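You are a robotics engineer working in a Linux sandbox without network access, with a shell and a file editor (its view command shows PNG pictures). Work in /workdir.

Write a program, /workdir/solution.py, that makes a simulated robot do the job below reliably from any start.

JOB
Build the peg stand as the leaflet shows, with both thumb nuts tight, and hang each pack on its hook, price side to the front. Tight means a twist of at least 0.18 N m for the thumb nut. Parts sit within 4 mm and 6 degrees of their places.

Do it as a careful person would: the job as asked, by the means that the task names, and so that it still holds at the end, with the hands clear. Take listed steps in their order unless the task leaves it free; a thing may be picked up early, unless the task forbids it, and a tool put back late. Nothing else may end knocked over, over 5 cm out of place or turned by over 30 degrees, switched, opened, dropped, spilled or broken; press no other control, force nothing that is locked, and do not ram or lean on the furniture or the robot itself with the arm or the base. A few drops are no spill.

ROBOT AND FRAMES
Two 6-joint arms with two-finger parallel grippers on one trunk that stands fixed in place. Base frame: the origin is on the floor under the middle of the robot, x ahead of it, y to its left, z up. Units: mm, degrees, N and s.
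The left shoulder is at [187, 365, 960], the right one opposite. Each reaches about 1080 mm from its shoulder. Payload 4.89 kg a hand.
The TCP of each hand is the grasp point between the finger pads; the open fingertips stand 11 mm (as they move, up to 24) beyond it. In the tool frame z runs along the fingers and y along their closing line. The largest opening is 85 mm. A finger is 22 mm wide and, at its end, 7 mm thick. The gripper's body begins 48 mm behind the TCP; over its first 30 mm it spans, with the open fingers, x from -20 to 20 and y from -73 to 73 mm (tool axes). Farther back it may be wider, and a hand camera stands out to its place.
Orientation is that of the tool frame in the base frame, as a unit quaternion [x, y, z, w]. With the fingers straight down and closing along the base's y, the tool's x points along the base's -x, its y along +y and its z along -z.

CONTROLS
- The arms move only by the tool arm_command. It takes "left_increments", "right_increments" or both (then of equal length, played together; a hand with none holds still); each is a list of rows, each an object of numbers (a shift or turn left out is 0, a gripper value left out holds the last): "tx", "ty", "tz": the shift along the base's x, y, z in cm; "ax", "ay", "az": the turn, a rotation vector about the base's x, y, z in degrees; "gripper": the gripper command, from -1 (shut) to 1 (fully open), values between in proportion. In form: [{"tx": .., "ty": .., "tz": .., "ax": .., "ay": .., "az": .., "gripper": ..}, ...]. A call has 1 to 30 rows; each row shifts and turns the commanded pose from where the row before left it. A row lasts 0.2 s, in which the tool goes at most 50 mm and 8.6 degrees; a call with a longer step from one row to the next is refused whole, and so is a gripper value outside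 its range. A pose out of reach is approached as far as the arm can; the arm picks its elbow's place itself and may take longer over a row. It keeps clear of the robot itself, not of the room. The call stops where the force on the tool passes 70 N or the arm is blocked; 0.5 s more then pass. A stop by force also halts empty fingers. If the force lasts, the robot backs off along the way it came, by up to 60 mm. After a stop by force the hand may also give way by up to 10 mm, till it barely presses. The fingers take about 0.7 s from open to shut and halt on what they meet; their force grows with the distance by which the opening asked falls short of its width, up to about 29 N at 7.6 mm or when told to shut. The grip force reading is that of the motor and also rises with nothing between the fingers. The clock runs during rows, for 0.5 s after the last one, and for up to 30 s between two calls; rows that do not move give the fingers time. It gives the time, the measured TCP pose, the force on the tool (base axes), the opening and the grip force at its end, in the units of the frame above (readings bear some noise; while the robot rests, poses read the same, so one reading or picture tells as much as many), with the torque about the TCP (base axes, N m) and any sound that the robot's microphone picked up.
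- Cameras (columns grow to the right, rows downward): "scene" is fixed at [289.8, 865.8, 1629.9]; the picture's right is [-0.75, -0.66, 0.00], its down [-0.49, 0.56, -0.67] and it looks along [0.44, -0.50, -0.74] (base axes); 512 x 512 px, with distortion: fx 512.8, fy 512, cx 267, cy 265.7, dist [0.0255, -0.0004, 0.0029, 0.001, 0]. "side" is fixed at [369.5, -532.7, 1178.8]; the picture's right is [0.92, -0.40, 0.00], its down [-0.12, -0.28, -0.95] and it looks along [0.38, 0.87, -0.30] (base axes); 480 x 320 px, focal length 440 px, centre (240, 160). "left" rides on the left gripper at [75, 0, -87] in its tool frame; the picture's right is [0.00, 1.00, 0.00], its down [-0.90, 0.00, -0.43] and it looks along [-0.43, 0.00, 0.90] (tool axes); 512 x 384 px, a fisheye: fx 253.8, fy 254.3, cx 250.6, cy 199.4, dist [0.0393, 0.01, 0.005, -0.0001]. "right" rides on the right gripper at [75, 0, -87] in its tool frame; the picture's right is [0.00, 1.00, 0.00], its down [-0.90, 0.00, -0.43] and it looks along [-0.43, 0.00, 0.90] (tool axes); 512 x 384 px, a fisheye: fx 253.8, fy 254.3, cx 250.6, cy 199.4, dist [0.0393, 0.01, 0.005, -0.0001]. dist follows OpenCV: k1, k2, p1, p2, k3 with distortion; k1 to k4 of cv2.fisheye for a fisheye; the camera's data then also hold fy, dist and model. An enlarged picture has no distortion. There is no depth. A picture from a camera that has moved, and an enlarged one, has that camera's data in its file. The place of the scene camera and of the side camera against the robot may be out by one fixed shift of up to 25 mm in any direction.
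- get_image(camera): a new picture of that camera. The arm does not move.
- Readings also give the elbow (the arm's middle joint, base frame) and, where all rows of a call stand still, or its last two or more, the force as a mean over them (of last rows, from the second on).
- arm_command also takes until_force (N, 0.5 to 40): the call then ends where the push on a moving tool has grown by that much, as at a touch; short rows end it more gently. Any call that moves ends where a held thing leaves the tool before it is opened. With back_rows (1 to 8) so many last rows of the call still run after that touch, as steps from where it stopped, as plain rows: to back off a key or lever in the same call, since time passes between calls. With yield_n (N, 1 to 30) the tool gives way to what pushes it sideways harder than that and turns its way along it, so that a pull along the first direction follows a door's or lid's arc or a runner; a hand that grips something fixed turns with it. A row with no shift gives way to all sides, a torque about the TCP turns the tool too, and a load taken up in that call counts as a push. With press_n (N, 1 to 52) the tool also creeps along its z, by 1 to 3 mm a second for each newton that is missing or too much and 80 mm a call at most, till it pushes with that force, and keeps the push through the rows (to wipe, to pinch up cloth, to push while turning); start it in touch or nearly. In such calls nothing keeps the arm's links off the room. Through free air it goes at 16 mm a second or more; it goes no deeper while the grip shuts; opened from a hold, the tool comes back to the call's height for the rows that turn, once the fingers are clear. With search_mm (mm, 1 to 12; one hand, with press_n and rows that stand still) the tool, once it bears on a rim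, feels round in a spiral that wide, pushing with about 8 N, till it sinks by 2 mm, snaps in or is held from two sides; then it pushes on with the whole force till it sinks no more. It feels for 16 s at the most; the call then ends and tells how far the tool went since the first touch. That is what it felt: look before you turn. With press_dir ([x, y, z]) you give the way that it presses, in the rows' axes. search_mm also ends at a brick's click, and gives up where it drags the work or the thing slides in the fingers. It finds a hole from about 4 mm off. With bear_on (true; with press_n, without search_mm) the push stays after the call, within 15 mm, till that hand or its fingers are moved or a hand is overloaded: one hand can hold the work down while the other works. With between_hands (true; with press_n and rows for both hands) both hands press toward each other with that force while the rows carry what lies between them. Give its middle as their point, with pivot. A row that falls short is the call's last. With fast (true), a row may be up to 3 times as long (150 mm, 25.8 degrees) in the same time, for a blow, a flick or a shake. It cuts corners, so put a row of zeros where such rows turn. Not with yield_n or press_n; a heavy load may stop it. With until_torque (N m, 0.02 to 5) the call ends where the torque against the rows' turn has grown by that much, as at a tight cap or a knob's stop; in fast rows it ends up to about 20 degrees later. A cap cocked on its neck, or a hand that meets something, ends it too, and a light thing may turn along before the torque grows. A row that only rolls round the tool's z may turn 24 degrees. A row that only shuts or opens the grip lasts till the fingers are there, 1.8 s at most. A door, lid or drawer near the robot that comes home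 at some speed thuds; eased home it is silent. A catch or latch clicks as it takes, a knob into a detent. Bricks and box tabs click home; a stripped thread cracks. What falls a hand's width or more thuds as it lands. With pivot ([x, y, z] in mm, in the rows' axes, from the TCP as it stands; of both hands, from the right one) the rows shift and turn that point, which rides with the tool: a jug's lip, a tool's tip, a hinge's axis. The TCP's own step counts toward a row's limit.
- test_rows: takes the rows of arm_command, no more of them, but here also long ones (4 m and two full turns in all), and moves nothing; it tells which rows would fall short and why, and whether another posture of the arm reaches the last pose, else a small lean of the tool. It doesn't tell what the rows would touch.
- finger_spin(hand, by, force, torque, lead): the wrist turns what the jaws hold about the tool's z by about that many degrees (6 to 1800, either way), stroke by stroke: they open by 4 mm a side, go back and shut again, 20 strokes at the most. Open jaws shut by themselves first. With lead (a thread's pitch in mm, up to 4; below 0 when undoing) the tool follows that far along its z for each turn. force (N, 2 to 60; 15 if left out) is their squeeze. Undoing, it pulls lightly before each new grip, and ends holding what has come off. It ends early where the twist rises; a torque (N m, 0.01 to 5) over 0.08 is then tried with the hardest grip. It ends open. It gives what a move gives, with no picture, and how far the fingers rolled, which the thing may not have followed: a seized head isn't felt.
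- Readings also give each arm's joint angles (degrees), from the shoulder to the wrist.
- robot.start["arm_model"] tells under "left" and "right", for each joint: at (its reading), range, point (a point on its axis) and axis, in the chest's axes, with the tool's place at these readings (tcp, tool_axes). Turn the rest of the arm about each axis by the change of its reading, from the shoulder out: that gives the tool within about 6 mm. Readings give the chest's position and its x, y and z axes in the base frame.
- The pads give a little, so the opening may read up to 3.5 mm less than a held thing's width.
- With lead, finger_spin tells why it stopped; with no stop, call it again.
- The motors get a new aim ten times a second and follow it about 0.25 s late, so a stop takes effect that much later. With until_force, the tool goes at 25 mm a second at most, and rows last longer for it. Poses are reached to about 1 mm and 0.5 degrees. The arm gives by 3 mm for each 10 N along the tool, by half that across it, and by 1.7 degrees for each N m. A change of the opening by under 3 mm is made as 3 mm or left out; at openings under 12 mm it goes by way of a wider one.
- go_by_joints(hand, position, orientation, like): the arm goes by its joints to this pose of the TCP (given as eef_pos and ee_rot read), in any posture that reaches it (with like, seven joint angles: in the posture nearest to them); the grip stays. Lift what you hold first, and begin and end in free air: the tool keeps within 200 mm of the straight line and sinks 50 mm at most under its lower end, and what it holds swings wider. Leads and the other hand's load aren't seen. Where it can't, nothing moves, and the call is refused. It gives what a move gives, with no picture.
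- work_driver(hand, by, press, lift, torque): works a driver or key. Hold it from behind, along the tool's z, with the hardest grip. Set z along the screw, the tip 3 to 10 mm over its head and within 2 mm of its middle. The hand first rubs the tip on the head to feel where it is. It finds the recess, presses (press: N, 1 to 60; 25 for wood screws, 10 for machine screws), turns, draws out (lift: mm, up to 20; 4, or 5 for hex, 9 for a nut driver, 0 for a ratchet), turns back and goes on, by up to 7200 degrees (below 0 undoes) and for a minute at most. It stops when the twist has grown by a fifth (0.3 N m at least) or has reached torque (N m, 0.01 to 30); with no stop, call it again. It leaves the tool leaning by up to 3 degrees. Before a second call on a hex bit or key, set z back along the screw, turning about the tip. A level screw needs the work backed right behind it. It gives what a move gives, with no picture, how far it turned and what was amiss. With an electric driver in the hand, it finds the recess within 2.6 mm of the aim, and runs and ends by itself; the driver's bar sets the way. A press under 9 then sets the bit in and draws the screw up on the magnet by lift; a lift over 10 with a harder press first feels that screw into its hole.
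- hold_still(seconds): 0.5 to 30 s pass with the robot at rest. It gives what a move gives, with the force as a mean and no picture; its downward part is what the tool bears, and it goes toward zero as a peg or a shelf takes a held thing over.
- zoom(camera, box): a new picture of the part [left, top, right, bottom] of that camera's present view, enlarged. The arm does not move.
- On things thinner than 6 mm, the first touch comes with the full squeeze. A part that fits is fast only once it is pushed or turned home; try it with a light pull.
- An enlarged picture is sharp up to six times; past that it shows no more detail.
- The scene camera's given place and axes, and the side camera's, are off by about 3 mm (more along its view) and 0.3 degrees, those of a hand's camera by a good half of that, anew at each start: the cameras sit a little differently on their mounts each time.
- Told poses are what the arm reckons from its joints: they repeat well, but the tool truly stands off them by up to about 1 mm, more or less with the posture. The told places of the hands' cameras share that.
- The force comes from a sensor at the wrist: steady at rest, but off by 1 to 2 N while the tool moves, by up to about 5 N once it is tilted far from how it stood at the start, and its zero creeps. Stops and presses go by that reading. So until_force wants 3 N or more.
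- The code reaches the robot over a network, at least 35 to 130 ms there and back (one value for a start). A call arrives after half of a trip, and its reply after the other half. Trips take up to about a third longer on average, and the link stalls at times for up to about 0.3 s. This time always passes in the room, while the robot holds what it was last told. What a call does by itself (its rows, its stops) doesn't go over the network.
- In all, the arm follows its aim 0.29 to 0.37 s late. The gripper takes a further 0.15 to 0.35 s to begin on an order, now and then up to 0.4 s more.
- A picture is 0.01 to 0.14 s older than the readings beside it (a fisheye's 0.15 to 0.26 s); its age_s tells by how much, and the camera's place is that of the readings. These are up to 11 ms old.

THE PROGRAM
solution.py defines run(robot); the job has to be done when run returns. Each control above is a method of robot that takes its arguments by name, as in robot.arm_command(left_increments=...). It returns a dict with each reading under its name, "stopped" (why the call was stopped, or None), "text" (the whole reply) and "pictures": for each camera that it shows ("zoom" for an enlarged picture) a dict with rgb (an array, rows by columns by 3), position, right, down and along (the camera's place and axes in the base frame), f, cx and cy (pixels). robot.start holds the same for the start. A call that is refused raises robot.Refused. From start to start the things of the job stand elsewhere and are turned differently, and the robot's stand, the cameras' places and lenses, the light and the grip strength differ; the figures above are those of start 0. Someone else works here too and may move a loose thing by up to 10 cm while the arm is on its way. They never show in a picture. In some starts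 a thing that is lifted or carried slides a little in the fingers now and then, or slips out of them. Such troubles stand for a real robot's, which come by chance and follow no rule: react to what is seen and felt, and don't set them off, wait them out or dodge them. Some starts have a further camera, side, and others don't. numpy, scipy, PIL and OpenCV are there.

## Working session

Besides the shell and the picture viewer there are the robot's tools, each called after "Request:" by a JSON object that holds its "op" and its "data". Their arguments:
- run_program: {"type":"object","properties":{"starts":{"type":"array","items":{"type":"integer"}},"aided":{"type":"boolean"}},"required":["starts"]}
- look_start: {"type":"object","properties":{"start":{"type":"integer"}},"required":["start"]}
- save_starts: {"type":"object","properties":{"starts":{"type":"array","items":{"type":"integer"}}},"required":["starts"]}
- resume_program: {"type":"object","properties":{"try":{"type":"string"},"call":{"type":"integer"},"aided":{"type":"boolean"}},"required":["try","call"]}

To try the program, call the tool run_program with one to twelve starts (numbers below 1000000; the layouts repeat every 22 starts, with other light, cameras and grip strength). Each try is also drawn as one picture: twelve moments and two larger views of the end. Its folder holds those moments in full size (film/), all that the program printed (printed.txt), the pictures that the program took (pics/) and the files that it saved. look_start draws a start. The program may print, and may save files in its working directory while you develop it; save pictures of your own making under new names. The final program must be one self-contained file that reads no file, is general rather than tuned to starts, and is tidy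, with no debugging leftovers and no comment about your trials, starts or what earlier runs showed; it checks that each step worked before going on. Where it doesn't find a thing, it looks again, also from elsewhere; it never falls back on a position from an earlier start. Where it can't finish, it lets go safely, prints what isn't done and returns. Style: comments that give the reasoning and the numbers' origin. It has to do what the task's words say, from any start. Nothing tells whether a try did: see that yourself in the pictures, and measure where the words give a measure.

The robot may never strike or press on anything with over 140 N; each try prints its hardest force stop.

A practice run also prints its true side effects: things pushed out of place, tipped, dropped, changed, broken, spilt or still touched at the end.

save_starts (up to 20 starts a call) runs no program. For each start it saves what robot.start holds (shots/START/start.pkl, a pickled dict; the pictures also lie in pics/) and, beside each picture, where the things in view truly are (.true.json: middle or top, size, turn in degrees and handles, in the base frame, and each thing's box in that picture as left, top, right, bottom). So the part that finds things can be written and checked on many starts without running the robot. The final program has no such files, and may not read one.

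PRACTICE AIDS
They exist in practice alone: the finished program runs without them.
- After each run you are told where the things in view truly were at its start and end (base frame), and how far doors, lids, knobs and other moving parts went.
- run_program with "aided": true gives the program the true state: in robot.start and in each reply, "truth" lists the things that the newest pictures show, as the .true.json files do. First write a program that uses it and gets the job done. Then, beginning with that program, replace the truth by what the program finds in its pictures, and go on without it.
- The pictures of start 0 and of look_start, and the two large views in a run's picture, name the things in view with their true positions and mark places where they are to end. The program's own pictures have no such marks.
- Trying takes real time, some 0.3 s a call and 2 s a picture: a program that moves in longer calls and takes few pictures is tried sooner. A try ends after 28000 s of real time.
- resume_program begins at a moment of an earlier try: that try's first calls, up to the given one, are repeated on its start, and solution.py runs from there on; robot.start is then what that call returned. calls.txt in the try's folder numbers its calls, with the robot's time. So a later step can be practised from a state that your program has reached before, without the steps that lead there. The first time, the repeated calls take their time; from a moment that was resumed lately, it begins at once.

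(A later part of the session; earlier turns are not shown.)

```bash
cd /workdir; ls; wc -l src/*.py dev/*.py; cat src/10*.py src/20*.py
```

```text
dev
mont.py
pics
runs
shots
solution.py
src
start0
v
   264 src/10_geometry.py
   106 src/20_parts.py
   251 src/30_vision.py
   307 src/40_arm.py
   254 src/50_finding.py
   172 src/60_stand.py
   500 src/70_job.py
    49 dev/drops.py
    14 dev/exp.py
    23 dev/kin_test.py
    81 dev/lib0.py
    66 dev/log.py
    16 dev/meas.py
    13 dev/ov.py
     6 dev/quiet.py
    12 dev/t1.py
    12 dev/t10.py
    14 dev/t11.py
     9 dev/t12.py
    12 dev/t13.py
    19 dev/t2.py
     7 dev/t3.py
     8 dev/t4.py
    15 dev/t5.py
    11 dev/t6.py
    17 dev/t7.py
     6 dev/t8.py
    21 dev/t9.py
    79 dev/tools.py
  2364 total
import collections
import functools
import itertools

import cv2
import numpy as np
from scipy.spatial.transform import Rotation


# ----------------------------------------------------------------------------------------------
# Geometry. Lengths are in mm, angles in degrees, and a pose is a 4 x 4 matrix.
# ----------------------------------------------------------------------------------------------

X, Y, Z = np.eye(3)


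def unit(v):
    v = np.asarray(v, float)
    return v / np.linalg.norm(v)


def shift(*v):
    pose = np.eye(4)
    pose[:3, 3] = np.ravel(v)
    return pose


def raised(pose, height):
    return shift(0, 0, height) @ pose


def turn(axis, degrees=1.0):
    """The rotation by the rotation vector axis * degrees."""
    pose = np.eye(4)
    pose[:3, :3] = cv2.Rodrigues(np.radians(np.asarray(axis, float) * degrees))[0]
    return pose


def frame(origin, z, y):
    """The pose at origin whose z is as given and whose y is as near to the given one as may be."""
    z = unit(z)
    y = unit(y - np.dot(y, z) * z)
    pose = shift(origin)
    pose[:3, :3] = np.column_stack([np.cross(y, z), y, z])
    return pose


def inverse(pose):
    back = np.eye(4)
    back[:3, :3] = pose[:3, :3].T
    back[:3, 3] = -pose[:3, :3].T @ pose[:3, 3]
    return back


def apply(pose, points):
    return np.asarray(points, float) @ pose[:3, :3].T + pose[:3, 3]


def place(pose):
    return pose[:3, 3].copy()


def axis_of(pose, index):
    return pose[:3, index].copy()


def rotation_between(start, end):
    """The rotation vector, in base axes and degrees, that turns start's axes into end's."""
    return Rotation.from_matrix(end[:3, :3] @ start[:3, :3].T).as_rotvec(degrees=True)


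def angle_between(a, b):
    return np.degrees(np.arccos(np.clip(np.dot(unit(a), unit(b)), -1, 1)))


def distance(a, b):
    return np.linalg.norm(place(a) - place(b))


def step_between(start, end):
    """The shift and the rotation vector from start to end, in start's axes."""
    return np.r_[place(inverse(start) @ end), rotation_between(np.eye(4), inverse(start) @ end)]


def heading(vector):
    return np.degrees(np.arctan2(vector[1], vector[0]))


def grid(*axes):
    return np.array(list(itertools.product(*axes)), float)


class Solid:
    """A box, or a cylinder along its own z, given by its pose and half sizes."""

    def __init__(self, pose, half, round_=False):
        self.pose, self.back = pose, inverse(pose)
        self.half, self.round = np.asarray(half, float), round_

    def depth(self, points):
        """How far the points lie outside (negative: inside)."""
        local = apply(self.back, points)
        if self.round:
            out = np.stack([np.hypot(local[..., 0], local[..., 1]) - self.half[0],
                            np.abs(local[..., 2]) - self.half[2]], axis=-1)
        else:
            out = np.abs(local) - self.half
        return np.linalg.norm(np.maximum(out, 0), axis=-1) + np.minimum(out.max(axis=-1), 0)

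    def hides(self, points, eye, grow):
        """Which lines from the points to the eye pass through the solid, grown by some mm."""
        start = apply(self.back, points)
        way = apply(self.back, eye) - start
        way[np.abs(way) < 1e-9] = 1e-9
        half = self.half + grow
        ends = (-half - start) / way, (half - start) / way
        enter, leave = np.minimum(*ends).max(axis=1), np.maximum(*ends).min(axis=1)
        if self.round:
            a = (way[:, :2] ** 2).sum(axis=1)
            b = (way[:, :2] * start[:, :2]).sum(axis=1)
            square = b * b - a * ((start[:, :2] ** 2).sum(axis=1) - half[0] ** 2)
            root = np.sqrt(np.maximum(square, 0))
            enter, leave = np.maximum(enter, (-b - root) / a), np.minimum(leave, (-b + root) / a)
        return (enter < leave) & (leave > 0) & (leave < 1)

    def skin(self, spacing):
        """Points spread over the surface, for clearance checks."""
        points = grid(*(np.linspace(-h, h, int(np.ceil(2 * h / spacing)) + 1) for h in self.half))
        points = points[(np.abs(points) >= self.half - 1e-6).any(axis=1)]
        if self.round:
            radius = np.maximum(np.hypot(points[:, 0], points[:, 1]), self.half[0])
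            points[:, :2] *= (self.half[0] / radius)[:, None]
        return apply(self.pose, points)


def box(x, y, z):
    """The box over these three ranges."""
    limits = np.sort([x, y, z], axis=1)
    return Solid(shift(limits.mean(axis=1)), np.ptp(limits, axis=1) / 2)


def rod(start, end, radius):
    start, end = np.asarray(start, float), np.asarray(end, float)
    side = X if abs(unit(end - start)[0]) < 0.5 else Y
    return Solid(frame((start + end) / 2, end - start, side),
                 (radius, radius, np.linalg.norm(end - start) / 2), True)


def loop(corners):
    """The closed polygon through the corners, as a polyline."""
    return np.array(list(corners) + [corners[0]], float)


def circle(middle, normal, radius):
    pose = frame(middle, normal, X if abs(unit(normal)[0]) < 0.5 else Y)
    angles = np.linspace(0, 2 * np.pi, 49)
    return apply(pose, radius * np.column_stack([np.cos(angles), np.sin(angles), 0 * angles]))


def prism(profile, index, low, high):
    """The edges of a polygon drawn out from low to high along the axis with this index."""
    ends = [np.insert(np.array(profile, float), index, level, axis=1) for level in (low, high)]
    return [loop(end) for end in ends] + [np.array(pair) for pair in zip(*ends)]


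def rectangle(a, b):
    return [(a[0], b[0]), (a[1], b[0]), (a[1], b[1]), (a[0], b[1])]


def points_along(line, spacing):
    """Evenly spread points on a polyline, each followed by the tangent there."""
    steps = line[1:] - line[:-1]
    lengths = np.linalg.norm(steps, axis=1)
    run = np.cumsum(lengths)
    count = max(1, round(run[-1] / spacing))
    at = (np.arange(count) + 0.5) * run[-1] / count
    piece = np.searchsorted(run, at)
    tangents = steps[piece] / lengths[piece, None]
    return np.hstack([line[piece + 1] + tangents * (at - run[piece])[:, None], tangents])


class Shape:
    """A part: solids, which hide and block things, and the edges that a camera sees on it.

    The outlines of round solids depend on the viewpoint and are added for each view.
    """

    def __init__(self, solids, edges=(), spacing=6):
        self.solids, self.edges = list(solids), list(edges)
        self.skin = np.vstack([solid.skin(spacing) for solid in self.solids])
        self.middle = (self.skin.min(axis=0) + self.skin.max(axis=0)) / 2
        self.radius = np.linalg.norm(self.skin - self.middle, axis=1).max()
        self.centres = np.array([place(solid.pose) for solid in self.solids])
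        self.radii = np.array([np.linalg.norm(solid.half) + 2 for solid in self.solids])

    @functools.lru_cache(maxsize=None)
    def fixed_points(self, spacing):
        return [points_along(line, spacing) for line in self.edges]

    def edge_points(self, eye, spacing):
        """Points along all edges with their tangents, for an eye given in the part's frame."""
        pieces = list(self.fixed_points(1.25 ** round(np.log(spacing) / np.log(1.25))))
        for solid in self.solids:
            flat, (radius, _, half) = apply(solid.back, eye)[:2], solid.half
            if solid.round and np.linalg.norm(flat) > radius:
                swing = np.arccos(radius / np.linalg.norm(flat))
                for angle in np.arctan2(flat[1], flat[0]) + np.array([-swing, swing]):
                    x, y = radius * np.cos(angle), radius * np.sin(angle)
                    pieces.append(points_along(apply(solid.pose, [(x, y, -half), (x, y, half)]),
                                               spacing))
        return np.hsplit(np.vstack(pieces), 2)


class Adjustable:
    """Something whose pose the pictures may correct. slack tells how far it may be from the first
    guess, along and about the axes of the pivot, which is given in its own frame."""

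    def __init__(self, pose, slack, pivot):
        self.pose, self.guess, self.slack, self.pivot = pose, pose, np.array(slack, float), pivot

    def stepped(self, step):
        return self.guess @ self.pivot @ shift(step[:3]) @ turn(step[3:]) @ inverse(self.pivot)

    @property
    def step(self):
        return step_between(self.guess @ self.pivot, self.pose @ self.pivot)


class Body(Adjustable):
    """A shape at a pose. support is the share of its edges that the pictures confirmed; merit
    also weighs in its colour."""

    def __init__(self, shape, pose, slack=(0,) * 6, pivot=None):
        super().__init__(pose, slack, shift(shape.middle) if pivot is None else pivot)
        self.shape, self.support, self.merit = shape, 0.0, 0.0

    @property
    def middle(self):
        return apply(self.pose, self.shape.middle)

    def at(self, *point):
        return apply(self.pose, point)

    def loosened(self, *slack):
        return Body(self.shape, self.pose, slack)

    def hides(self, points, eye, grow):
        back = inverse(self.pose)
        points, eye = apply(back, points), apply(back, eye)
        rays = (points - eye) / np.linalg.norm(points - eye, axis=1, keepdims=True)
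        centres = self.shape.centres - eye
        ahead = (rays @ centres.T).max(axis=0, initial=0)
        hidden = np.zeros(len(points), bool)
        for index in np.flatnonzero((centres ** 2).sum(axis=1) - ahead ** 2 < self.shape.radii ** 2):
            hidden |= self.shape.solids[index].hides(points, eye, grow)
        return hidden

    def gap(self, points, limit):
        """The least distance from the points to the body, or limit if that is smaller."""
        points = points[np.linalg.norm(points - self.middle, axis=1) < self.shape.radius + limit]
        if not len(points):
            return limit
        local = apply(inverse(self.pose), points)
        return min(limit, *(solid.depth(local).min() for solid in self.shape.solids))


# ----------------------------------------------------------------------------------------------
# The parts, measured in enlarged pictures and with the gripper. In each part's frame, as it sits
# in the finished stand, x points to the back, y to the left and z up.
# ----------------------------------------------------------------------------------------------

SPAN = 130.0                # from the stand's middle to each post
PLATE_TOP, SOCKET_TOP = 6.0, 41.0
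SHOULDER, STUD_TOP = 175.0, 211.0
RAIL_TOP, NOTCH_FLOOR = 25.0, 21.0
NOTCHES = (75.0, 0.0, -75.0)    # from left to right
NUT_RADIUS, NUT_TOP = 15.15, 18.0
TAB_X, TAB_TOP = -4.5, 10.7     # the hook's front plate stands up over its saddle like a tab
PRONG_Z = -18.4
PRONG_BEND, PRONG_TIP = np.array([-61.7, 0, PRONG_Z]), np.array([-72.4, 0, PRONG_Z + 6.1])
CARD_TOP, CARD_BOTTOM, CARD_SIDE, HOLE_RADIUS = 12.0, -100.0, 28.0, 5.5
BLISTER = ((-11.0, 11.0), (-20.0, 20.0), (-81.0, -35.0))


def foot_shape():
    """Origin: on the work board, midway between the sockets."""
    solids = [box((-100, 25), (-150, 150), (0, PLATE_TOP))]
    edges = prism(rectangle((-100, 25), (-150, 150)), 2, 0, PLATE_TOP)
    for y in (SPAN, -SPAN):
        solids.append(box((-12.2, 12.2), (y - 12.2, y + 12.2), (PLATE_TOP, SOCKET_TOP)))
        edges += prism(rectangle((-12.2, 12.2), (y - 12.2, y + 12.2)), 2, PLATE_TOP, SOCKET_TOP)
        edges += prism(rectangle((-8.4, 8.4), (y - 8.4, y + 8.4)), 2, SOCKET_TOP, 0)[:1]
    return Shape(solids, edges, 12)


def post_shape():
    """Origin: the middle of the lower end."""
    solids = [box((-8, 8), (-8, 8), (0, SHOULDER)), rod(Z * SHOULDER, Z * (STUD_TOP - 1.3), 4)]
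    edges = prism(rectangle((-8, 8), (-8, 8)), 2, 0, SHOULDER)
    edges += [circle(Z * (STUD_TOP - 1.3), Z, 4), circle(Z * STUD_TOP, Z, 2.7)]
    return Shape(solids, edges)


def rail_shape():
    """Origin: the middle of the underside."""
    steps = [-121.0] + [y + side for y in NOTCHES[::-1] for side in (-11.2, 11.2)] + [121.0]
    solids, profile = [box((-3, 3), (-121, 121), (0, NOTCH_FLOOR))], [(-121, 0)]
    for start, end in zip(steps[::2], steps[1::2]):
        solids.append(box((-3, 3), (start, end), (NOTCH_FLOOR - 1, RAIL_TOP)))
        profile += [(start, NOTCH_FLOOR), (start, RAIL_TOP), (end, RAIL_TOP), (end, NOTCH_FLOOR)]
    edges = prism(profile + [(121, 0)], 0, -3, 3)
    for y in (SPAN, -SPAN):
        solids.append(rod((0, y, 0), (0, y, RAIL_TOP), 9.5))
        edges += [circle((0, y, z), Z, radius) for z in (0, RAIL_TOP) for radius in (4.5, 9.5)]
    return Shape(solids, edges)


def nut_shape():
    """Origin: the middle of the open underside. A knurled disc with a bevelled top, on a collar."""
    solids = [rod(Z * 4.6, Z * 16, NUT_RADIUS), rod(Z * 0, Z * 4.6, 8)]
    rings = (0, 4), (0, 8), (4.6, NUT_RADIUS), (16, NUT_RADIUS), (NUT_TOP, NUT_RADIUS - 3)
    return Shape(solids, [circle(Z * z, Z, radius) for z, radius in rings])


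def hook_shape():
    """Origin: under the middle of the saddle, where it bears on the notch's floor."""
    front, back, low, saddle, lip = (TAB_X - 1, TAB_X + 1), (3.5, 5.5), -26.3, 2.0, -20.0
    solids = [box(front, (-10, 10), (low, TAB_TOP)), box((TAB_X, back[1]), (-10, 10), (0, saddle)),
              box(back, (-10, 10), (lip, saddle)),
              rod((front[0] - 2, 0, PRONG_Z), PRONG_BEND, 2), rod(PRONG_BEND, PRONG_TIP, 2)]
    profile = [(front[0], low), (front[0], TAB_TOP), (front[1], TAB_TOP), (front[1], saddle),
               (back[1], saddle), (back[1], lip), (back[0], lip), (back[0], 0), (front[1], 0),
               (front[1], low)]
    edges = prism(profile, 1, -10, 10) + [circle(PRONG_TIP, PRONG_TIP - PRONG_BEND, 2)]
    return Shape(solids, edges, 4)


def pack_shape():
    """Origin: the middle of the hole. The blister is clear, so only the card's edges count."""
    card = ((-CARD_SIDE, CARD_SIDE), (CARD_BOTTOM, CARD_TOP))
    edges = prism(rectangle(*card), 0, -1, 1) + [circle(X * x, X, HOLE_RADIUS) for x in (-1, 1)]
    return Shape([box((-1, 1), *card), box(*BLISTER)], edges)


FOOT, POST, RAIL, NUT = foot_shape(), post_shape(), rail_shape(), nut_shape()
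HOOK, PACK = hook_shape(), pack_shape()


def fingertip(opening):
    """How far the fingertips stand beyond the TCP: they swing on 57.5 mm links, from 11 mm when
    open to a good 24 mm when shut."""
    return np.sqrt(57.5 ** 2 - (opening / 2 - 5.5) ** 2) - 33.0


@functools.lru_cache(maxsize=64)
def hand_shape(opening):
    """The gripper with its camera and the last wrist joint, in the tool's frame."""
    gap, tip = opening / 2, fingertip(opening)
    solids = [box((-20, 20), (-40, 40), (-80, -60)), rod(Z * -80, Z * -290, 42),
              box((-62, -37), (-16, 16), (-118, -78)), box((64, 102), (-16, 16), (-122, -88))]
    for side in (1, -1):
        def across(low, high):
            return side * (gap + low), side * (gap + high)
        solids += [box((-11, 11), across(0, 7.5), (tip - 37.5, tip)),
                   box((-8, 8), across(7.5, 14), (tip - 40, tip - 12)),
                   box((-14, 14), across(2, 20), (tip - 57, tip - 37.5)),
                   box((-14, 14), across(18, 31), (tip - 57, tip - 44)),
                   box((-20, 20), (side * min(gap + 2, 10), side * (gap + 14)), (-80, tip - 50)),
                   box((-14, 14), (side * (gap + 14), side * max(62, gap + 31)), (-92, tip - 57))]
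    return Shape(solids, spacing=9)
```

```bash
cd /workdir; cat src/30*.py src/40*.py
```

```text
# ----------------------------------------------------------------------------------------------
# Vision. A part is found by laying its edges over a picture and moving it till they meet edges
# there. That needs no fixed colour or brightness, and the same code serves all parts and cameras.
# ----------------------------------------------------------------------------------------------

# A hand's camera sits about 2 mm and 0.2 degrees off its told place, says the robot's data.
MOUNT_SLACK = (2.0, 2.0, 3.5, 0.25, 0.25, 0.25)


class Mount(Adjustable):
    """What is learnt about a camera: the correction to its told pose, in its own frame, and the
    colour in which it shows grey."""

    def __init__(self):
        super().__init__(np.eye(4), MOUNT_SLACK, np.eye(4))
        self.grey = np.ones(3)


class View:
    """A picture with its camera, and the bodies (hands, mostly) that may be in the way."""

    def __init__(self, picture, mount, blockers=()):
        self.rgb, self.mount, self.blockers = np.asarray(picture["rgb"]), mount, list(blockers)
        self.told = frame(picture["position"], picture["along"], np.array(picture["down"]))
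        self.focal = np.array([picture["f"], picture.get("fy", picture["f"])])
        self.centre = np.array([picture["cx"], picture["cy"]])
        self.fisheye = picture["dist"] if picture.get("model") == "fisheye" else None
        self.size = np.array(self.rgb.shape[1::-1])

    @property
    def pose(self):
        return self.told @ self.mount.pose

    def project(self, points, pose=None):
        local = apply(inverse(self.pose if pose is None else pose), points)
        if self.fisheye is None:
            return self.centre + self.focal * local[..., :2] / np.maximum(local[..., 2:], 1e-3)
        aside = np.maximum(np.linalg.norm(local[..., :2], axis=-1, keepdims=True), 1e-9)
        angle = np.arctan2(aside, local[..., 2:])
        bent = angle * (1 + sum(k * angle ** (2 * i + 2) for i, k in enumerate(self.fisheye)))
        return self.centre + self.focal * local[..., :2] * bent / aside

    def on_plane(self, pixels, point, normal=Z):
        """Where the lines of sight through the pixels meet a plane."""
        flat = (np.atleast_2d(pixels) - self.centre) / self.focal
        if self.fisheye is not None:
            flat = cv2.fisheye.undistortPoints(flat[None], np.eye(3), np.array(self.fisheye))[0]
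        rays = np.column_stack([flat, np.ones(len(flat))]) @ self.pose[:3, :3].T
        eye = place(self.pose)
        return eye + rays * (np.dot(point - eye, normal) / (rays @ normal))[:, None]

    def pixel_size(self, point):
        return np.linalg.norm(point - place(self.pose)) / self.focal[0]

    def inside(self, pixels, border=3):
        return ((pixels >= border) & (pixels < self.size - 1 - border)).all(axis=-1)

    def hidden(self, points, bodies=(), grow=-0.12):
        """Which points the blockers or the given bodies cover. A body is taken a little smaller
        than it is, or it would cover its own edges."""
        eye, hidden = place(self.pose), np.zeros(len(points), bool)
        for body in self.blockers:
            hidden |= body.hides(points, eye, 0.8)
        for body in bodies:
            hidden |= body.hides(points, eye, grow)
        return hidden

    def smooth(self, blur):
        """Brightness and two colour channels, scaled so that the grain has a slope of 1."""
        picture = cv2.cvtColor(self.rgb, cv2.COLOR_RGB2YCrCb).astype(np.float32)
        picture = cv2.GaussianBlur(picture, (0, 0), blur)
        slopes = np.hypot(*np.gradient(picture, axis=(0, 1)))[::3, ::3]
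        # Most of any picture is plain, so the lower quartile shows the grain alone.
        return picture / np.float32(np.percentile(slopes, 25, axis=(0, 1)) + 0.12 / blur)

    @functools.lru_cache(maxsize=18)
    def edginess(self, blur):
        """For 12 directions, from -100 to 100: how surely an edge runs across it at each pixel.

        Six times the grain counts half, so a faint edge counts and a glaring one does not outvote
        the rest. Print and clutter change both along and across, and so cancel.
        """
        v, u = np.gradient(self.smooth(blur), axis=(0, 1))
        uu, uv, vv = (np.einsum("ijk,ijk->ij", *pair) for pair in ((u, u), (u, v), (v, v)))
        sure = np.zeros((12, *uu.shape), np.int8)
        for index, angle in enumerate(np.radians(np.arange(12) * 15, dtype=np.float32)):
            power = np.cos(angle) ** 2 * uu + np.sin(2 * angle) * uv + np.sin(angle) ** 2 * vv
            sure[index, 1:-1, 1:-1] = (100 * power / (power + 36))[1:-1, 1:-1]
        return sure - np.roll(sure, 6, axis=0)

    def mask(self, colour):
        return colour_mask(self.rgb / self.mount.grey, colour)

    def pixels_of(self, points, bodies=()):
        """Which points are in plain view, and their rows and columns."""
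        pixels = self.project(points)
        shown = self.inside(pixels) & ~self.hidden(points, bodies)
        return shown, tuple(np.round(pixels[shown]).astype(int).T[::-1])

    def edges(self, body, others, pixels_apart):
        """The body's visible edge points, in its own frame, and their normals in the picture."""
        skin = apply(body.pose, body.shape.skin[::7])
        skin = skin[self.inside(self.project(skin), -30)]
        if not len(skin):
            return np.zeros((0, 3)), np.zeros((0, 2))
        local, tangents = body.shape.edge_points(apply(inverse(body.pose), place(self.pose)),
                                                 pixels_apart * self.pixel_size(skin.mean(axis=0)))
        pixels = self.project(apply(body.pose, local))
        keep = self.inside(pixels)
        keep[keep] = ~self.hidden(apply(body.pose, local[keep]), [body, *others])
        local, tangents, pixels = local[keep], tangents[keep], pixels[keep]
        along = self.project(apply(body.pose, local + 0.01 * tangents)) - pixels
        along /= np.maximum(np.linalg.norm(along, axis=1, keepdims=True), 1e-12)
        return local, along[:, ::-1] * (-1, 1)


def colour_mask(balanced, colour):
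    """Where a picture has the colour. Hue and colourfulness are taken from the ratios of the
    channels, which do not change with the brightness."""
    red, green, blue = np.log(cv2.GaussianBlur(balanced, (0, 0), 1.0) + 6).transpose(2, 0, 1)
    tint = red - (green + blue) / 2, (green - blue) * 0.866
    hue, spread, least, most = colour
    return ((np.abs((heading(tint) - hue + 180) % 360 - 180) <= spread)
            & (least <= np.hypot(*tint)) & (np.hypot(*tint) < most))


def sample(picture, pixels):
    """The picture's values at pixels of any array shape, interpolated."""
    flat = np.asarray(pixels, np.float32).reshape(-1, 2)
    padded = np.zeros((-(-len(flat) // 1024) * 1024, 2), np.float32)
    padded[:len(flat)] = flat
    values = cv2.remap(picture, padded.reshape(-1, 1024, 2), None, cv2.INTER_LINEAR,
                       borderMode=cv2.BORDER_REPLICATE)
    return values.reshape(len(padded), -1)[:len(flat)].reshape(np.shape(pixels)[:-1] + (-1,))


def match(views, body, moves, step, others=()):
    """For each of the moves, which lie step mm apart: how well the body's edges then meet those
    of some enlarged pictures, from about 0 to 1."""
    total, count = np.zeros(len(moves)), 25     # so that a few lucky points score little
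    for view in views:
        blur = float(2 ** np.clip(np.round(np.log2(step / 2 / view.pixel_size(body.middle))), 0, 3))
        local, normals = view.edges(body, others, 3 + 2 * blur)
        direction = np.round(heading(normals.T) / 15).astype(int) % 12
        # At most 16 points for each direction, so that a long part's ends have their say.
        keep = [index for group in (np.flatnonzero(direction == way) for way in range(12))
                for index in group[::len(group) // 16 + 1]]
        if keep:
            points = np.float32(apply(inverse(view.pose) @ body.pose, local[keep]))
            x, y, z = np.float32(moves @ view.pose[:3, :3]).T[:, :, None] + points.T[:, None]
            u, v = (np.clip(aside / z * float(focal) + float(centre + 0.5), 0, size - 1).astype(int)
                    for aside, focal, centre, size in zip((x, y), view.focal, view.centre, view.size))
            total += view.edginess(blur)[direction[keep], v, u].sum(axis=1)
            count += len(keep)
    return total / count / 100


def search(views, body, reach, axes=(X, Y, Z), turns=(0 * Z,), others=(), steps=8):
    """Try the body on a grid, reach mm to each side along the axes, and turned at its pivot by
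    each of the rotation vectors. Moves it to the best place, or to the nearer of two that are
    nearly as good, and gives the score."""
    spots = grid(*[np.linspace(-1, 1, 2 * steps + 1)] * len(axes))
    moves, pivot, best = reach * spots @ np.array(axes), place(body.pose @ body.pivot), (-1, None)
    for vector, size in zip(turns, np.linalg.norm(turns, axis=1)):
        pose = shift(pivot) @ turn(vector) @ shift(-pivot) @ body.pose
        scores = (match(views, Body(body.shape, pose), moves, reach / steps, others)
                  - 0.02 * (np.linalg.norm(spots, axis=1) + size / max(1, np.abs(turns).max())))
        if scores.max() > best[0]:
            best = scores.max(), shift(moves[scores.argmax()]) @ pose
    body.pose = best[1]
    return best[0]


def nearest_edges(view, pixels, normals, reach):
    """For each pixel, how far along its normal the likeliest edge lies, and how clear it is.

    Rounded corners and shadows lay further edges beside the true ones. So all pixels first vote
    on one shift of the whole outline, and each then takes the clearest edge near that.
    """
    offsets = np.arange(-1.5 * reach - 5, 1.5 * reach + 5.1, 0.5)
    along = normals[:, ::-1] * (-1, 1)
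    spots = (pixels[:, None, None] + offsets[:, None, None] * normals[:, None, None]
             + np.array([-2.5, 0, 2.5])[:, None] * along[:, None, None])
    profiles = sample(view.smooth(1.0), spots).mean(axis=2)
    change = np.linalg.norm(profiles[:, 4:] - profiles[:, :-4], axis=2) / 2
    before, here, after = change[:, :-2], change[:, 1:-1], change[:, 2:]
    offsets, rows, width = offsets[3:-3], np.arange(len(pixels)), max(1.5, reach / 4)
    rival = 0.5 * here.max(axis=1, keepdims=True)
    clear = here ** 2 / (here ** 2 + rival ** 2 + 25.0) * ((here >= before) & (here > after))

    shifts = grid(*[np.linspace(-reach, reach, 17)] * 2)
    shifts = shifts[np.linalg.norm(shifts, axis=1) <= reach]
    spread = cv2.GaussianBlur(clear, (0, 1), 2 * width)
    votes = spread[rows, np.round(2 * (shifts @ normals.T - offsets[0])).astype(int)].sum(axis=1)
    expected = normals @ shifts[np.argmax(votes * (1 - 0.1 * (shifts ** 2).sum(axis=1) / reach ** 2))]

    score = clear * np.exp(-0.5 * ((offsets - expected[:, None]) / width) ** 2)
    pick = rows, np.argmax(score, axis=1)
    curve = np.minimum(before[pick] - 2 * here[pick] + after[pick], -1e-6)
    fine = np.clip(0.5 * (before[pick] - after[pick]) / curve, -0.5, 0.5)
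    return offsets[pick[1]] + 0.5 * fine, score[pick] / 0.8


def fit(views, bodies, mounts=(), others=(), reach=5.0):
    """Move the bodies and the mounts, each within its slack, till the edges meet the pictures'.

    reach is how many pixels off they may be at first. Gives the least of the bodies' supports.
    """
    free = [thing for thing in (*bodies, *mounts) if thing.slack.any()]
    slack = np.concatenate([thing.slack for thing in free] or [[]])
    steps = np.concatenate([thing.step for thing in free] or [[]])
    for round_, span in enumerate(np.r_[np.geomspace(reach, 1.5, 6), 1.5, 1.5]):
        if round_ % 3 == 0:
            seen = [(view, body, *view.edges(body, [b for b in (*bodies, *others) if b is not body],
                                             6)) for view in views for body in bodies]
            seen = [entry for entry in seen if len(entry[2])]
        # The unknowns are in units of the slack. The pull back to the first guess fades for one
        # that is far out, so that a real slide in one direction is not spread over the others.
        moved = steps / np.where(slack, slack, np.inf)
        pull = 1 / (1 + (moved / 3) ** 2)
        matrix, vector = np.diag(pull), -pull * moved
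        votes = {body: [np.zeros(3)] for body in bodies}
        for view, body, local, normals in seen:
            pixels = view.project(apply(body.pose, local))
            miss, clear = nearest_edges(view, pixels, normals, span)
            # Rounded corners put real edges some 0.3 mm off the model's.
            unsure = 0.5 + 0.3 / view.pixel_size(apply(body.pose, local.mean(axis=0)))
            votes[body].append(clear * (np.abs(miss) < 0.5 + 1.3 * unsure))
            effect = np.zeros((len(local), len(slack)))
            for index in np.flatnonzero(slack):
                thing, first = free[index // 6], index - index % 6
                if thing in (body, view.mount):
                    pose = thing.stepped(steps[first:first + 6]
                                         + 0.01 * slack[index] * np.eye(6)[index % 6])
                    new = (view.project(apply(pose, local)) if thing is body
                           else view.project(apply(body.pose, local), view.told @ pose))
                    effect[:, index] = 100 * ((new - pixels) * normals).sum(axis=1)
            # Points on one edge err alike, so a whole outline counts as 30 points at the most.
            weight = clear / (1 + (miss / span) ** 2) / unsure ** 2 * min(1, 30 / len(local))
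            matrix = matrix + effect.T @ (weight[:, None] * effect)
            vector = vector + effect.T @ (weight * miss)
        steps = steps + slack * np.linalg.solve(matrix, vector)
        for index, thing in enumerate(free):
            thing.pose = thing.stepped(steps[6 * index:6 * index + 6])
    for body in bodies:
        body.support = np.concatenate(votes[body]).mean()
    return min(body.support for body in bodies)


# ----------------------------------------------------------------------------------------------
# The arms.
# ----------------------------------------------------------------------------------------------

DOWN = frame((0, 0, 0), -Z, Y)      # fingers down, closing along y, camera toward the robot
CAMERA = frame((75, 0, -87), (-0.4312, 0, 0.9023), -X)      # in the tool's frame
FULL_OPENING = 85.0
LIMB = 55.0                         # the radius of the forearm and the wrist


class Trouble(Exception):
    """A step did not go as planned."""


class Link:
    """The connection to the robot, with its newest readings."""

    def __init__(self, robot):
        self.robot, self.readings = robot, dict(robot.start)

    def call(self, control, **arguments):
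        try:
            reply = getattr(self.robot, control)(**arguments)
        except self.robot.Refused as refusal:
            raise Trouble(f"{control} was refused: {refusal}") from refusal
        self.readings.update(reply)
        return reply


class Chain:
    """The kinematics of one arm, from the robot's own arm model."""

    def __init__(self, model, chest):
        self.used = np.flatnonzero(np.linalg.norm(model["axis"], axis=1))
        self.zero, self.limits, self.points, self.axes = (
            np.array(model[key], float)[self.used] for key in ("at", "range", "point", "axis"))
        self.chest = chest
        self.tool = frame(model["tcp"], model["tool_axes"][2], np.array(model["tool_axes"][1]))
        # Stay 3 degrees off the joints' stops, and keep the elbow bent: near a straight elbow
        # the model's error of up to 6 mm would decide whether a pose is in reach.
        self.limits += (3, -3)
        self.limits[2, 0] = 16

    def forward(self, joints):
        """The tool's pose, and a point and the direction of each joint's axis."""
        pose, points, axes = self.chest, [], []
        for point, axis, angle in zip(self.points, self.axes, joints - self.zero):
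            points.append(apply(pose, point))
            axes.append(pose[:3, :3] @ axis)
            step = turn(axis, angle)
            step[:3, 3] = point - step[:3, :3] @ point
            pose = pose @ step
        return pose @ self.tool, np.array(points), np.array(axes)

    def solve(self, goal, joints):
        """The joint angles nearest to the given ones that reach the goal, or None."""
        for _ in range(25):
            pose, points, axes = self.forward(joints)
            miss = np.r_[place(goal) - place(pose), 300 * np.radians(rotation_between(pose, goal))]
            if np.linalg.norm(miss) < 1:
                return joints
            effect = np.vstack([np.cross(axes, place(pose) - points).T, 300 * axes.T])
            step = np.degrees(np.linalg.solve(effect.T @ effect + 100 * np.eye(6), effect.T @ miss))
            joints = joints + step * min(1, 25 / np.abs(step).max())
        return None

    def allows(self, joints):
        return (joints is not None and (joints >= self.limits[:, 0]).all()
                and (joints <= self.limits[:, 1]).all())

    def spine(self, joints):
        """Points along the middle of the forearm and the wrist."""
        points = self.forward(joints)[1]
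        return np.vstack([np.linspace(points[2], points[3], 9), points[4]])


class Arm:
    def __init__(self, link, side):
        self.link, self.side = link, side
        chest = link.readings["chest axes"]
        self.chain = Chain(link.readings["arm_model"][side],
                           frame(link.readings["chest position"], chest[2], np.array(chest[1])))
        self.mount = Mount()
        self.load = None        # the held Body, with its pose in the tool's frame
        self.grasp = None       # how it was taken
        self.lens = None
        self.other = None
        self.resync()

    # -- readings

    def reading(self, name):
        return np.array(self.link.readings[f"{self.side}_{name}"], float)

    @property
    def pose(self):
        pose = shift(self.reading("eef_pos"))
        pose[:3, :3] = Rotation.from_quat(self.reading("ee_rot")).as_matrix()
        return pose

    @property
    def joints(self):
        return self.reading("joint angles")[self.chain.used]

    @property
    def opening(self):
        return float(self.reading("width"))

    @property
    def hand(self):
        return Body(hand_shape(round(self.opening)), self.pose)

    @property
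    def forearm(self):
        """The forearm and the wrist, with 25 mm to spare for the other arm."""
        points = [*self.chain.forward(self.joints)[1][2:5], apply(self.pose, -200 * Z)]
        return Body(Shape([rod(*pair, LIMB + 25) for pair in itertools.pairwise(points)], spacing=80),
                    np.eye(4))

    # -- moving

    def resync(self):
        self.aim, self.samples = self.pose, 1

    def track(self):
        """Rows add to the commanded pose, which the joints follow only to within a dead band of
        about 0.5 mm. The sum of all rows, drawn toward the mean reading, tells it best."""
        self.samples = min(self.samples + 1, 8)
        self.aim = (shift((place(self.pose) - place(self.aim)) / self.samples + place(self.aim))
                    @ turn(rotation_between(self.aim, self.pose) / self.samples)
                    @ shift(-place(self.aim)) @ self.aim)

    def line(self, start, end, step, joints):
        """Poses along a straight move and their joint angles, or None if it is out of reach.

        The roll about the tool's z goes whichever way round the last joint allows.
        """
        lean = np.cross(axis_of(start, 2), axis_of(end, 2))
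        lean *= angle_between(axis_of(start, 2), axis_of(end, 2)) / max(np.linalg.norm(lean), 1e-9)
        roll = heading((inverse(turn(lean) @ start) @ end)[:3, 0])
        for roll in (roll, roll - np.copysign(360, roll)):
            # A row may turn by 8.6 degrees; 8 leaves room for the rounding.
            count = int(np.ceil(max(distance(start, end) / step,
                                    np.hypot(np.linalg.norm(lean), roll) / 8, 1e-3)))
            poses, postures = [], [joints]
            for share in np.arange(1, count + 1) / count:
                poses.append(turn(lean, share) @ start @ turn(Z, share * roll))
                poses[-1][:3, 3] = place(start) + share * (place(end) - place(start))
                postures.append(self.chain.solve(poses[-1], postures[-1]))
                if postures[-1] is None:
                    return None
            if self.chain.allows(postures[-1]):
                return poses, postures[1:]
            if self.chain.allows(postures[-1] * (1, 1, 1, 1, 1, 0)) is False:
                break
        return None

    def path(self, stops, step, start=None, joints=None):
        poses = [self.aim if start is None else start]
        postures = [self.joints if joints is None else joints]
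        for stop in stops:
            line = self.line(poses[-1], stop, step, postures[-1])
            if line is None:
                return None
            poses, postures = poses + line[0], postures + line[1]
        return poses, postures

    def send(self, rows, **options):
        return self.link.call("arm_command", **{f"{self.side}_increments": rows}, **options)

    def rows(self, stops, step):
        path = self.path(stops, step)
        if path is None:
            raise Trouble("a pose is out of the arm's reach")
        return [dict(zip(("tx", "ty", "tz", "ax", "ay", "az"),
                         map(float, np.r_[(place(b) - place(a)) / 10, rotation_between(a, b)])))
                for a, b in itertools.pairwise(path[0])]

    def move(self, *stops, step=45.0, opening=None):
        """Go through the stops in free air, step mm a row, and let the arm come to rest: it
        follows 0.4 s late, and a picture may be another 0.26 s old."""
        rows = self.rows(stops, step) + [{}] * 3
        if opening is not None:
            rows[0] = dict(rows[0], gripper=self.command_for(opening))
        for first in range(0, len(rows), 30):
            reply = self.send(rows[first:first + 30])
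            if reply["stopped"]:
                self.resync()
                raise Trouble(f"a move {reply['stopped']}")
        if distance(self.pose, stops[-1]) > 5:
            self.resync()
            raise Trouble("a move fell short")
        self.aim = stops[-1]
        self.track()

    def feel(self, *stops, force, step=4.0):
        """Go slowly through the stops till the tool pushes with this force; tell if it did."""
        start = self.aim
        rows = self.rows(stops, step)
        for first in range(0, len(rows), 30):
            reply = self.send(rows[first:first + 30], until_force=force)
            if reply["stopped"]:
                break
        if not reply["stopped"]:
            self.aim = stops[-1]
            return False
        if len(stops) > 1 or "as much as was asked" not in reply["stopped"]:
            self.resync()
        else:       # the commanded pose stays on the line, as far along as the tool got
            way = unit(place(stops[0]) - place(start))
            self.aim = shift(way * np.dot(place(self.pose) - place(start), way)) @ start
        return True

    def roll(self, degrees, sink=0.0, **options):
        """Turn the upright tool about the vertical, in rows of the 24 degrees that a pure roll
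        may have, while it sinks by some mm. Tells if the turn was completed."""
        count = int(abs(degrees) // 24) + 1
        reply = self.send([{"az": float(degrees) / count, "tz": -float(sink) / 10 / count}] * count
                          + [{}], **options)
        self.resync()
        return not reply["stopped"]

    @staticmethod
    def command_for(opening):
        return float(np.clip(2 * opening / FULL_OPENING - 1, -1, 1))

    def grip(self, opening):
        self.send([{"gripper": self.command_for(opening)}])
        return self.opening

    # -- keeping clear

    def gaps(self, poses, postures, obstacles, opening, limit=20.0):
        """For each obstacle the least gap, up to limit, that hand, load and forearm leave."""
        skin = hand_shape(opening).skin
        if self.load is not None:
            skin = np.vstack([skin, apply(self.load.pose, self.load.shape.skin)])
        points = np.vstack([apply(pose, skin) for pose in poses])
        spine = np.vstack([self.chain.spine(joints) for joints in postures])
        return np.array([min(body.gap(points, limit), body.gap(spine, limit + LIMB) - LIMB)
                         for body in obstacles])

    def room_at(self, poses, obstacles, opening):
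        """The gaps along a move that begins at the first pose; -inf if it is out of reach."""
        joints = self.chain.solve(poses[0], self.joints)
        if joints is not None:
            joints[-1] = (joints[-1] + 180) % 360 - 180
        path = self.path(poses[1:], 8, poses[0], joints) if self.chain.allows(joints) else None
        return np.array([-np.inf]) if path is None else self.gaps(*path, obstacles, opening)

    def travel(self, goal, obstacles, opening=None):
        """Go to the goal by the shortest route that comes no nearer to anything than its ends
        do: straight, or up, across and down, with the high corners drawn toward the robot or aside
        where the reach or an overhang asks for that. If need be, 5 mm of room will do."""
        widest, ends = max(self.opening, opening or 0), (self.aim, goal)
        at_ends = np.minimum(self.gaps([self.aim], [self.joints], obstacles, widest),
                             self.room_at([goal], obstacles, widest)) - 1.5
        if at_ends.min() == -np.inf:
            raise Trouble("a pose is out of the arm's reach")
        top = max(pose[2, 3] for pose in ends)

        @functools.cache
        def corner(end, offset):
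            return shift(offset) @ raised(ends[end], top - ends[end][2, 3])

        @functools.cache
        def leg_room(end, offset):
            return self.room_at([corner(end, offset), ends[end]], obstacles, widest)

        def stops(route):
            return [corner(*leg) for leg in route] + [goal]

        routes = [[]] + [[(0, (*up, rise)), (1, (*down, rise))] for rise in (0, 40, 80, 130, 180, 240)
                         for up, down in itertools.product(
                             itertools.product((0, -50, -110, -190), (0, -80, 80)), repeat=2)]
        routes.sort(key=lambda route: sum(map(distance, [self.aim] + stops(route), stops(route))))
        for needed in (at_ends, np.minimum(at_ends, 5)):
            for route in routes:
                if all((leg_room(*leg) >= needed).all() for leg in route):
                    path = self.path(stops(route), 15)
                    if path and (self.gaps(*path, obstacles, widest) >= needed).all():
                        return self.move(*stops(route), opening=opening)
        raise Trouble("there is no clear way for the arm")

    # -- looking

    def view(self, picture):
        return View(picture, self.mount, [self.hand, self.other.hand])

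    def look_wide(self):
        self.lens = self.link.call("get_image", camera=self.side)["pictures"][self.side]
        return self.view(self.lens)

    def look(self, point, radius):
        """An enlarged picture of what lies within radius of the point."""
        if self.lens is None:
            self.look_wide()
        wide = View(self.lens, self.mount)
        wide.told = self.pose @ CAMERA
        # Enlarging by more than six times shows no more detail.
        half = np.clip(radius / wide.pixel_size(point), wide.size[0] / 12, wide.size[1] / 2 - 1)
        middle = np.clip(wide.project(point), half, wide.size - half)
        reply = self.link.call("zoom", camera=self.side,
                               box=[int(v) for v in (*(middle - half), *(middle + half))])
        return self.view(reply["pictures"]["zoom"])
```

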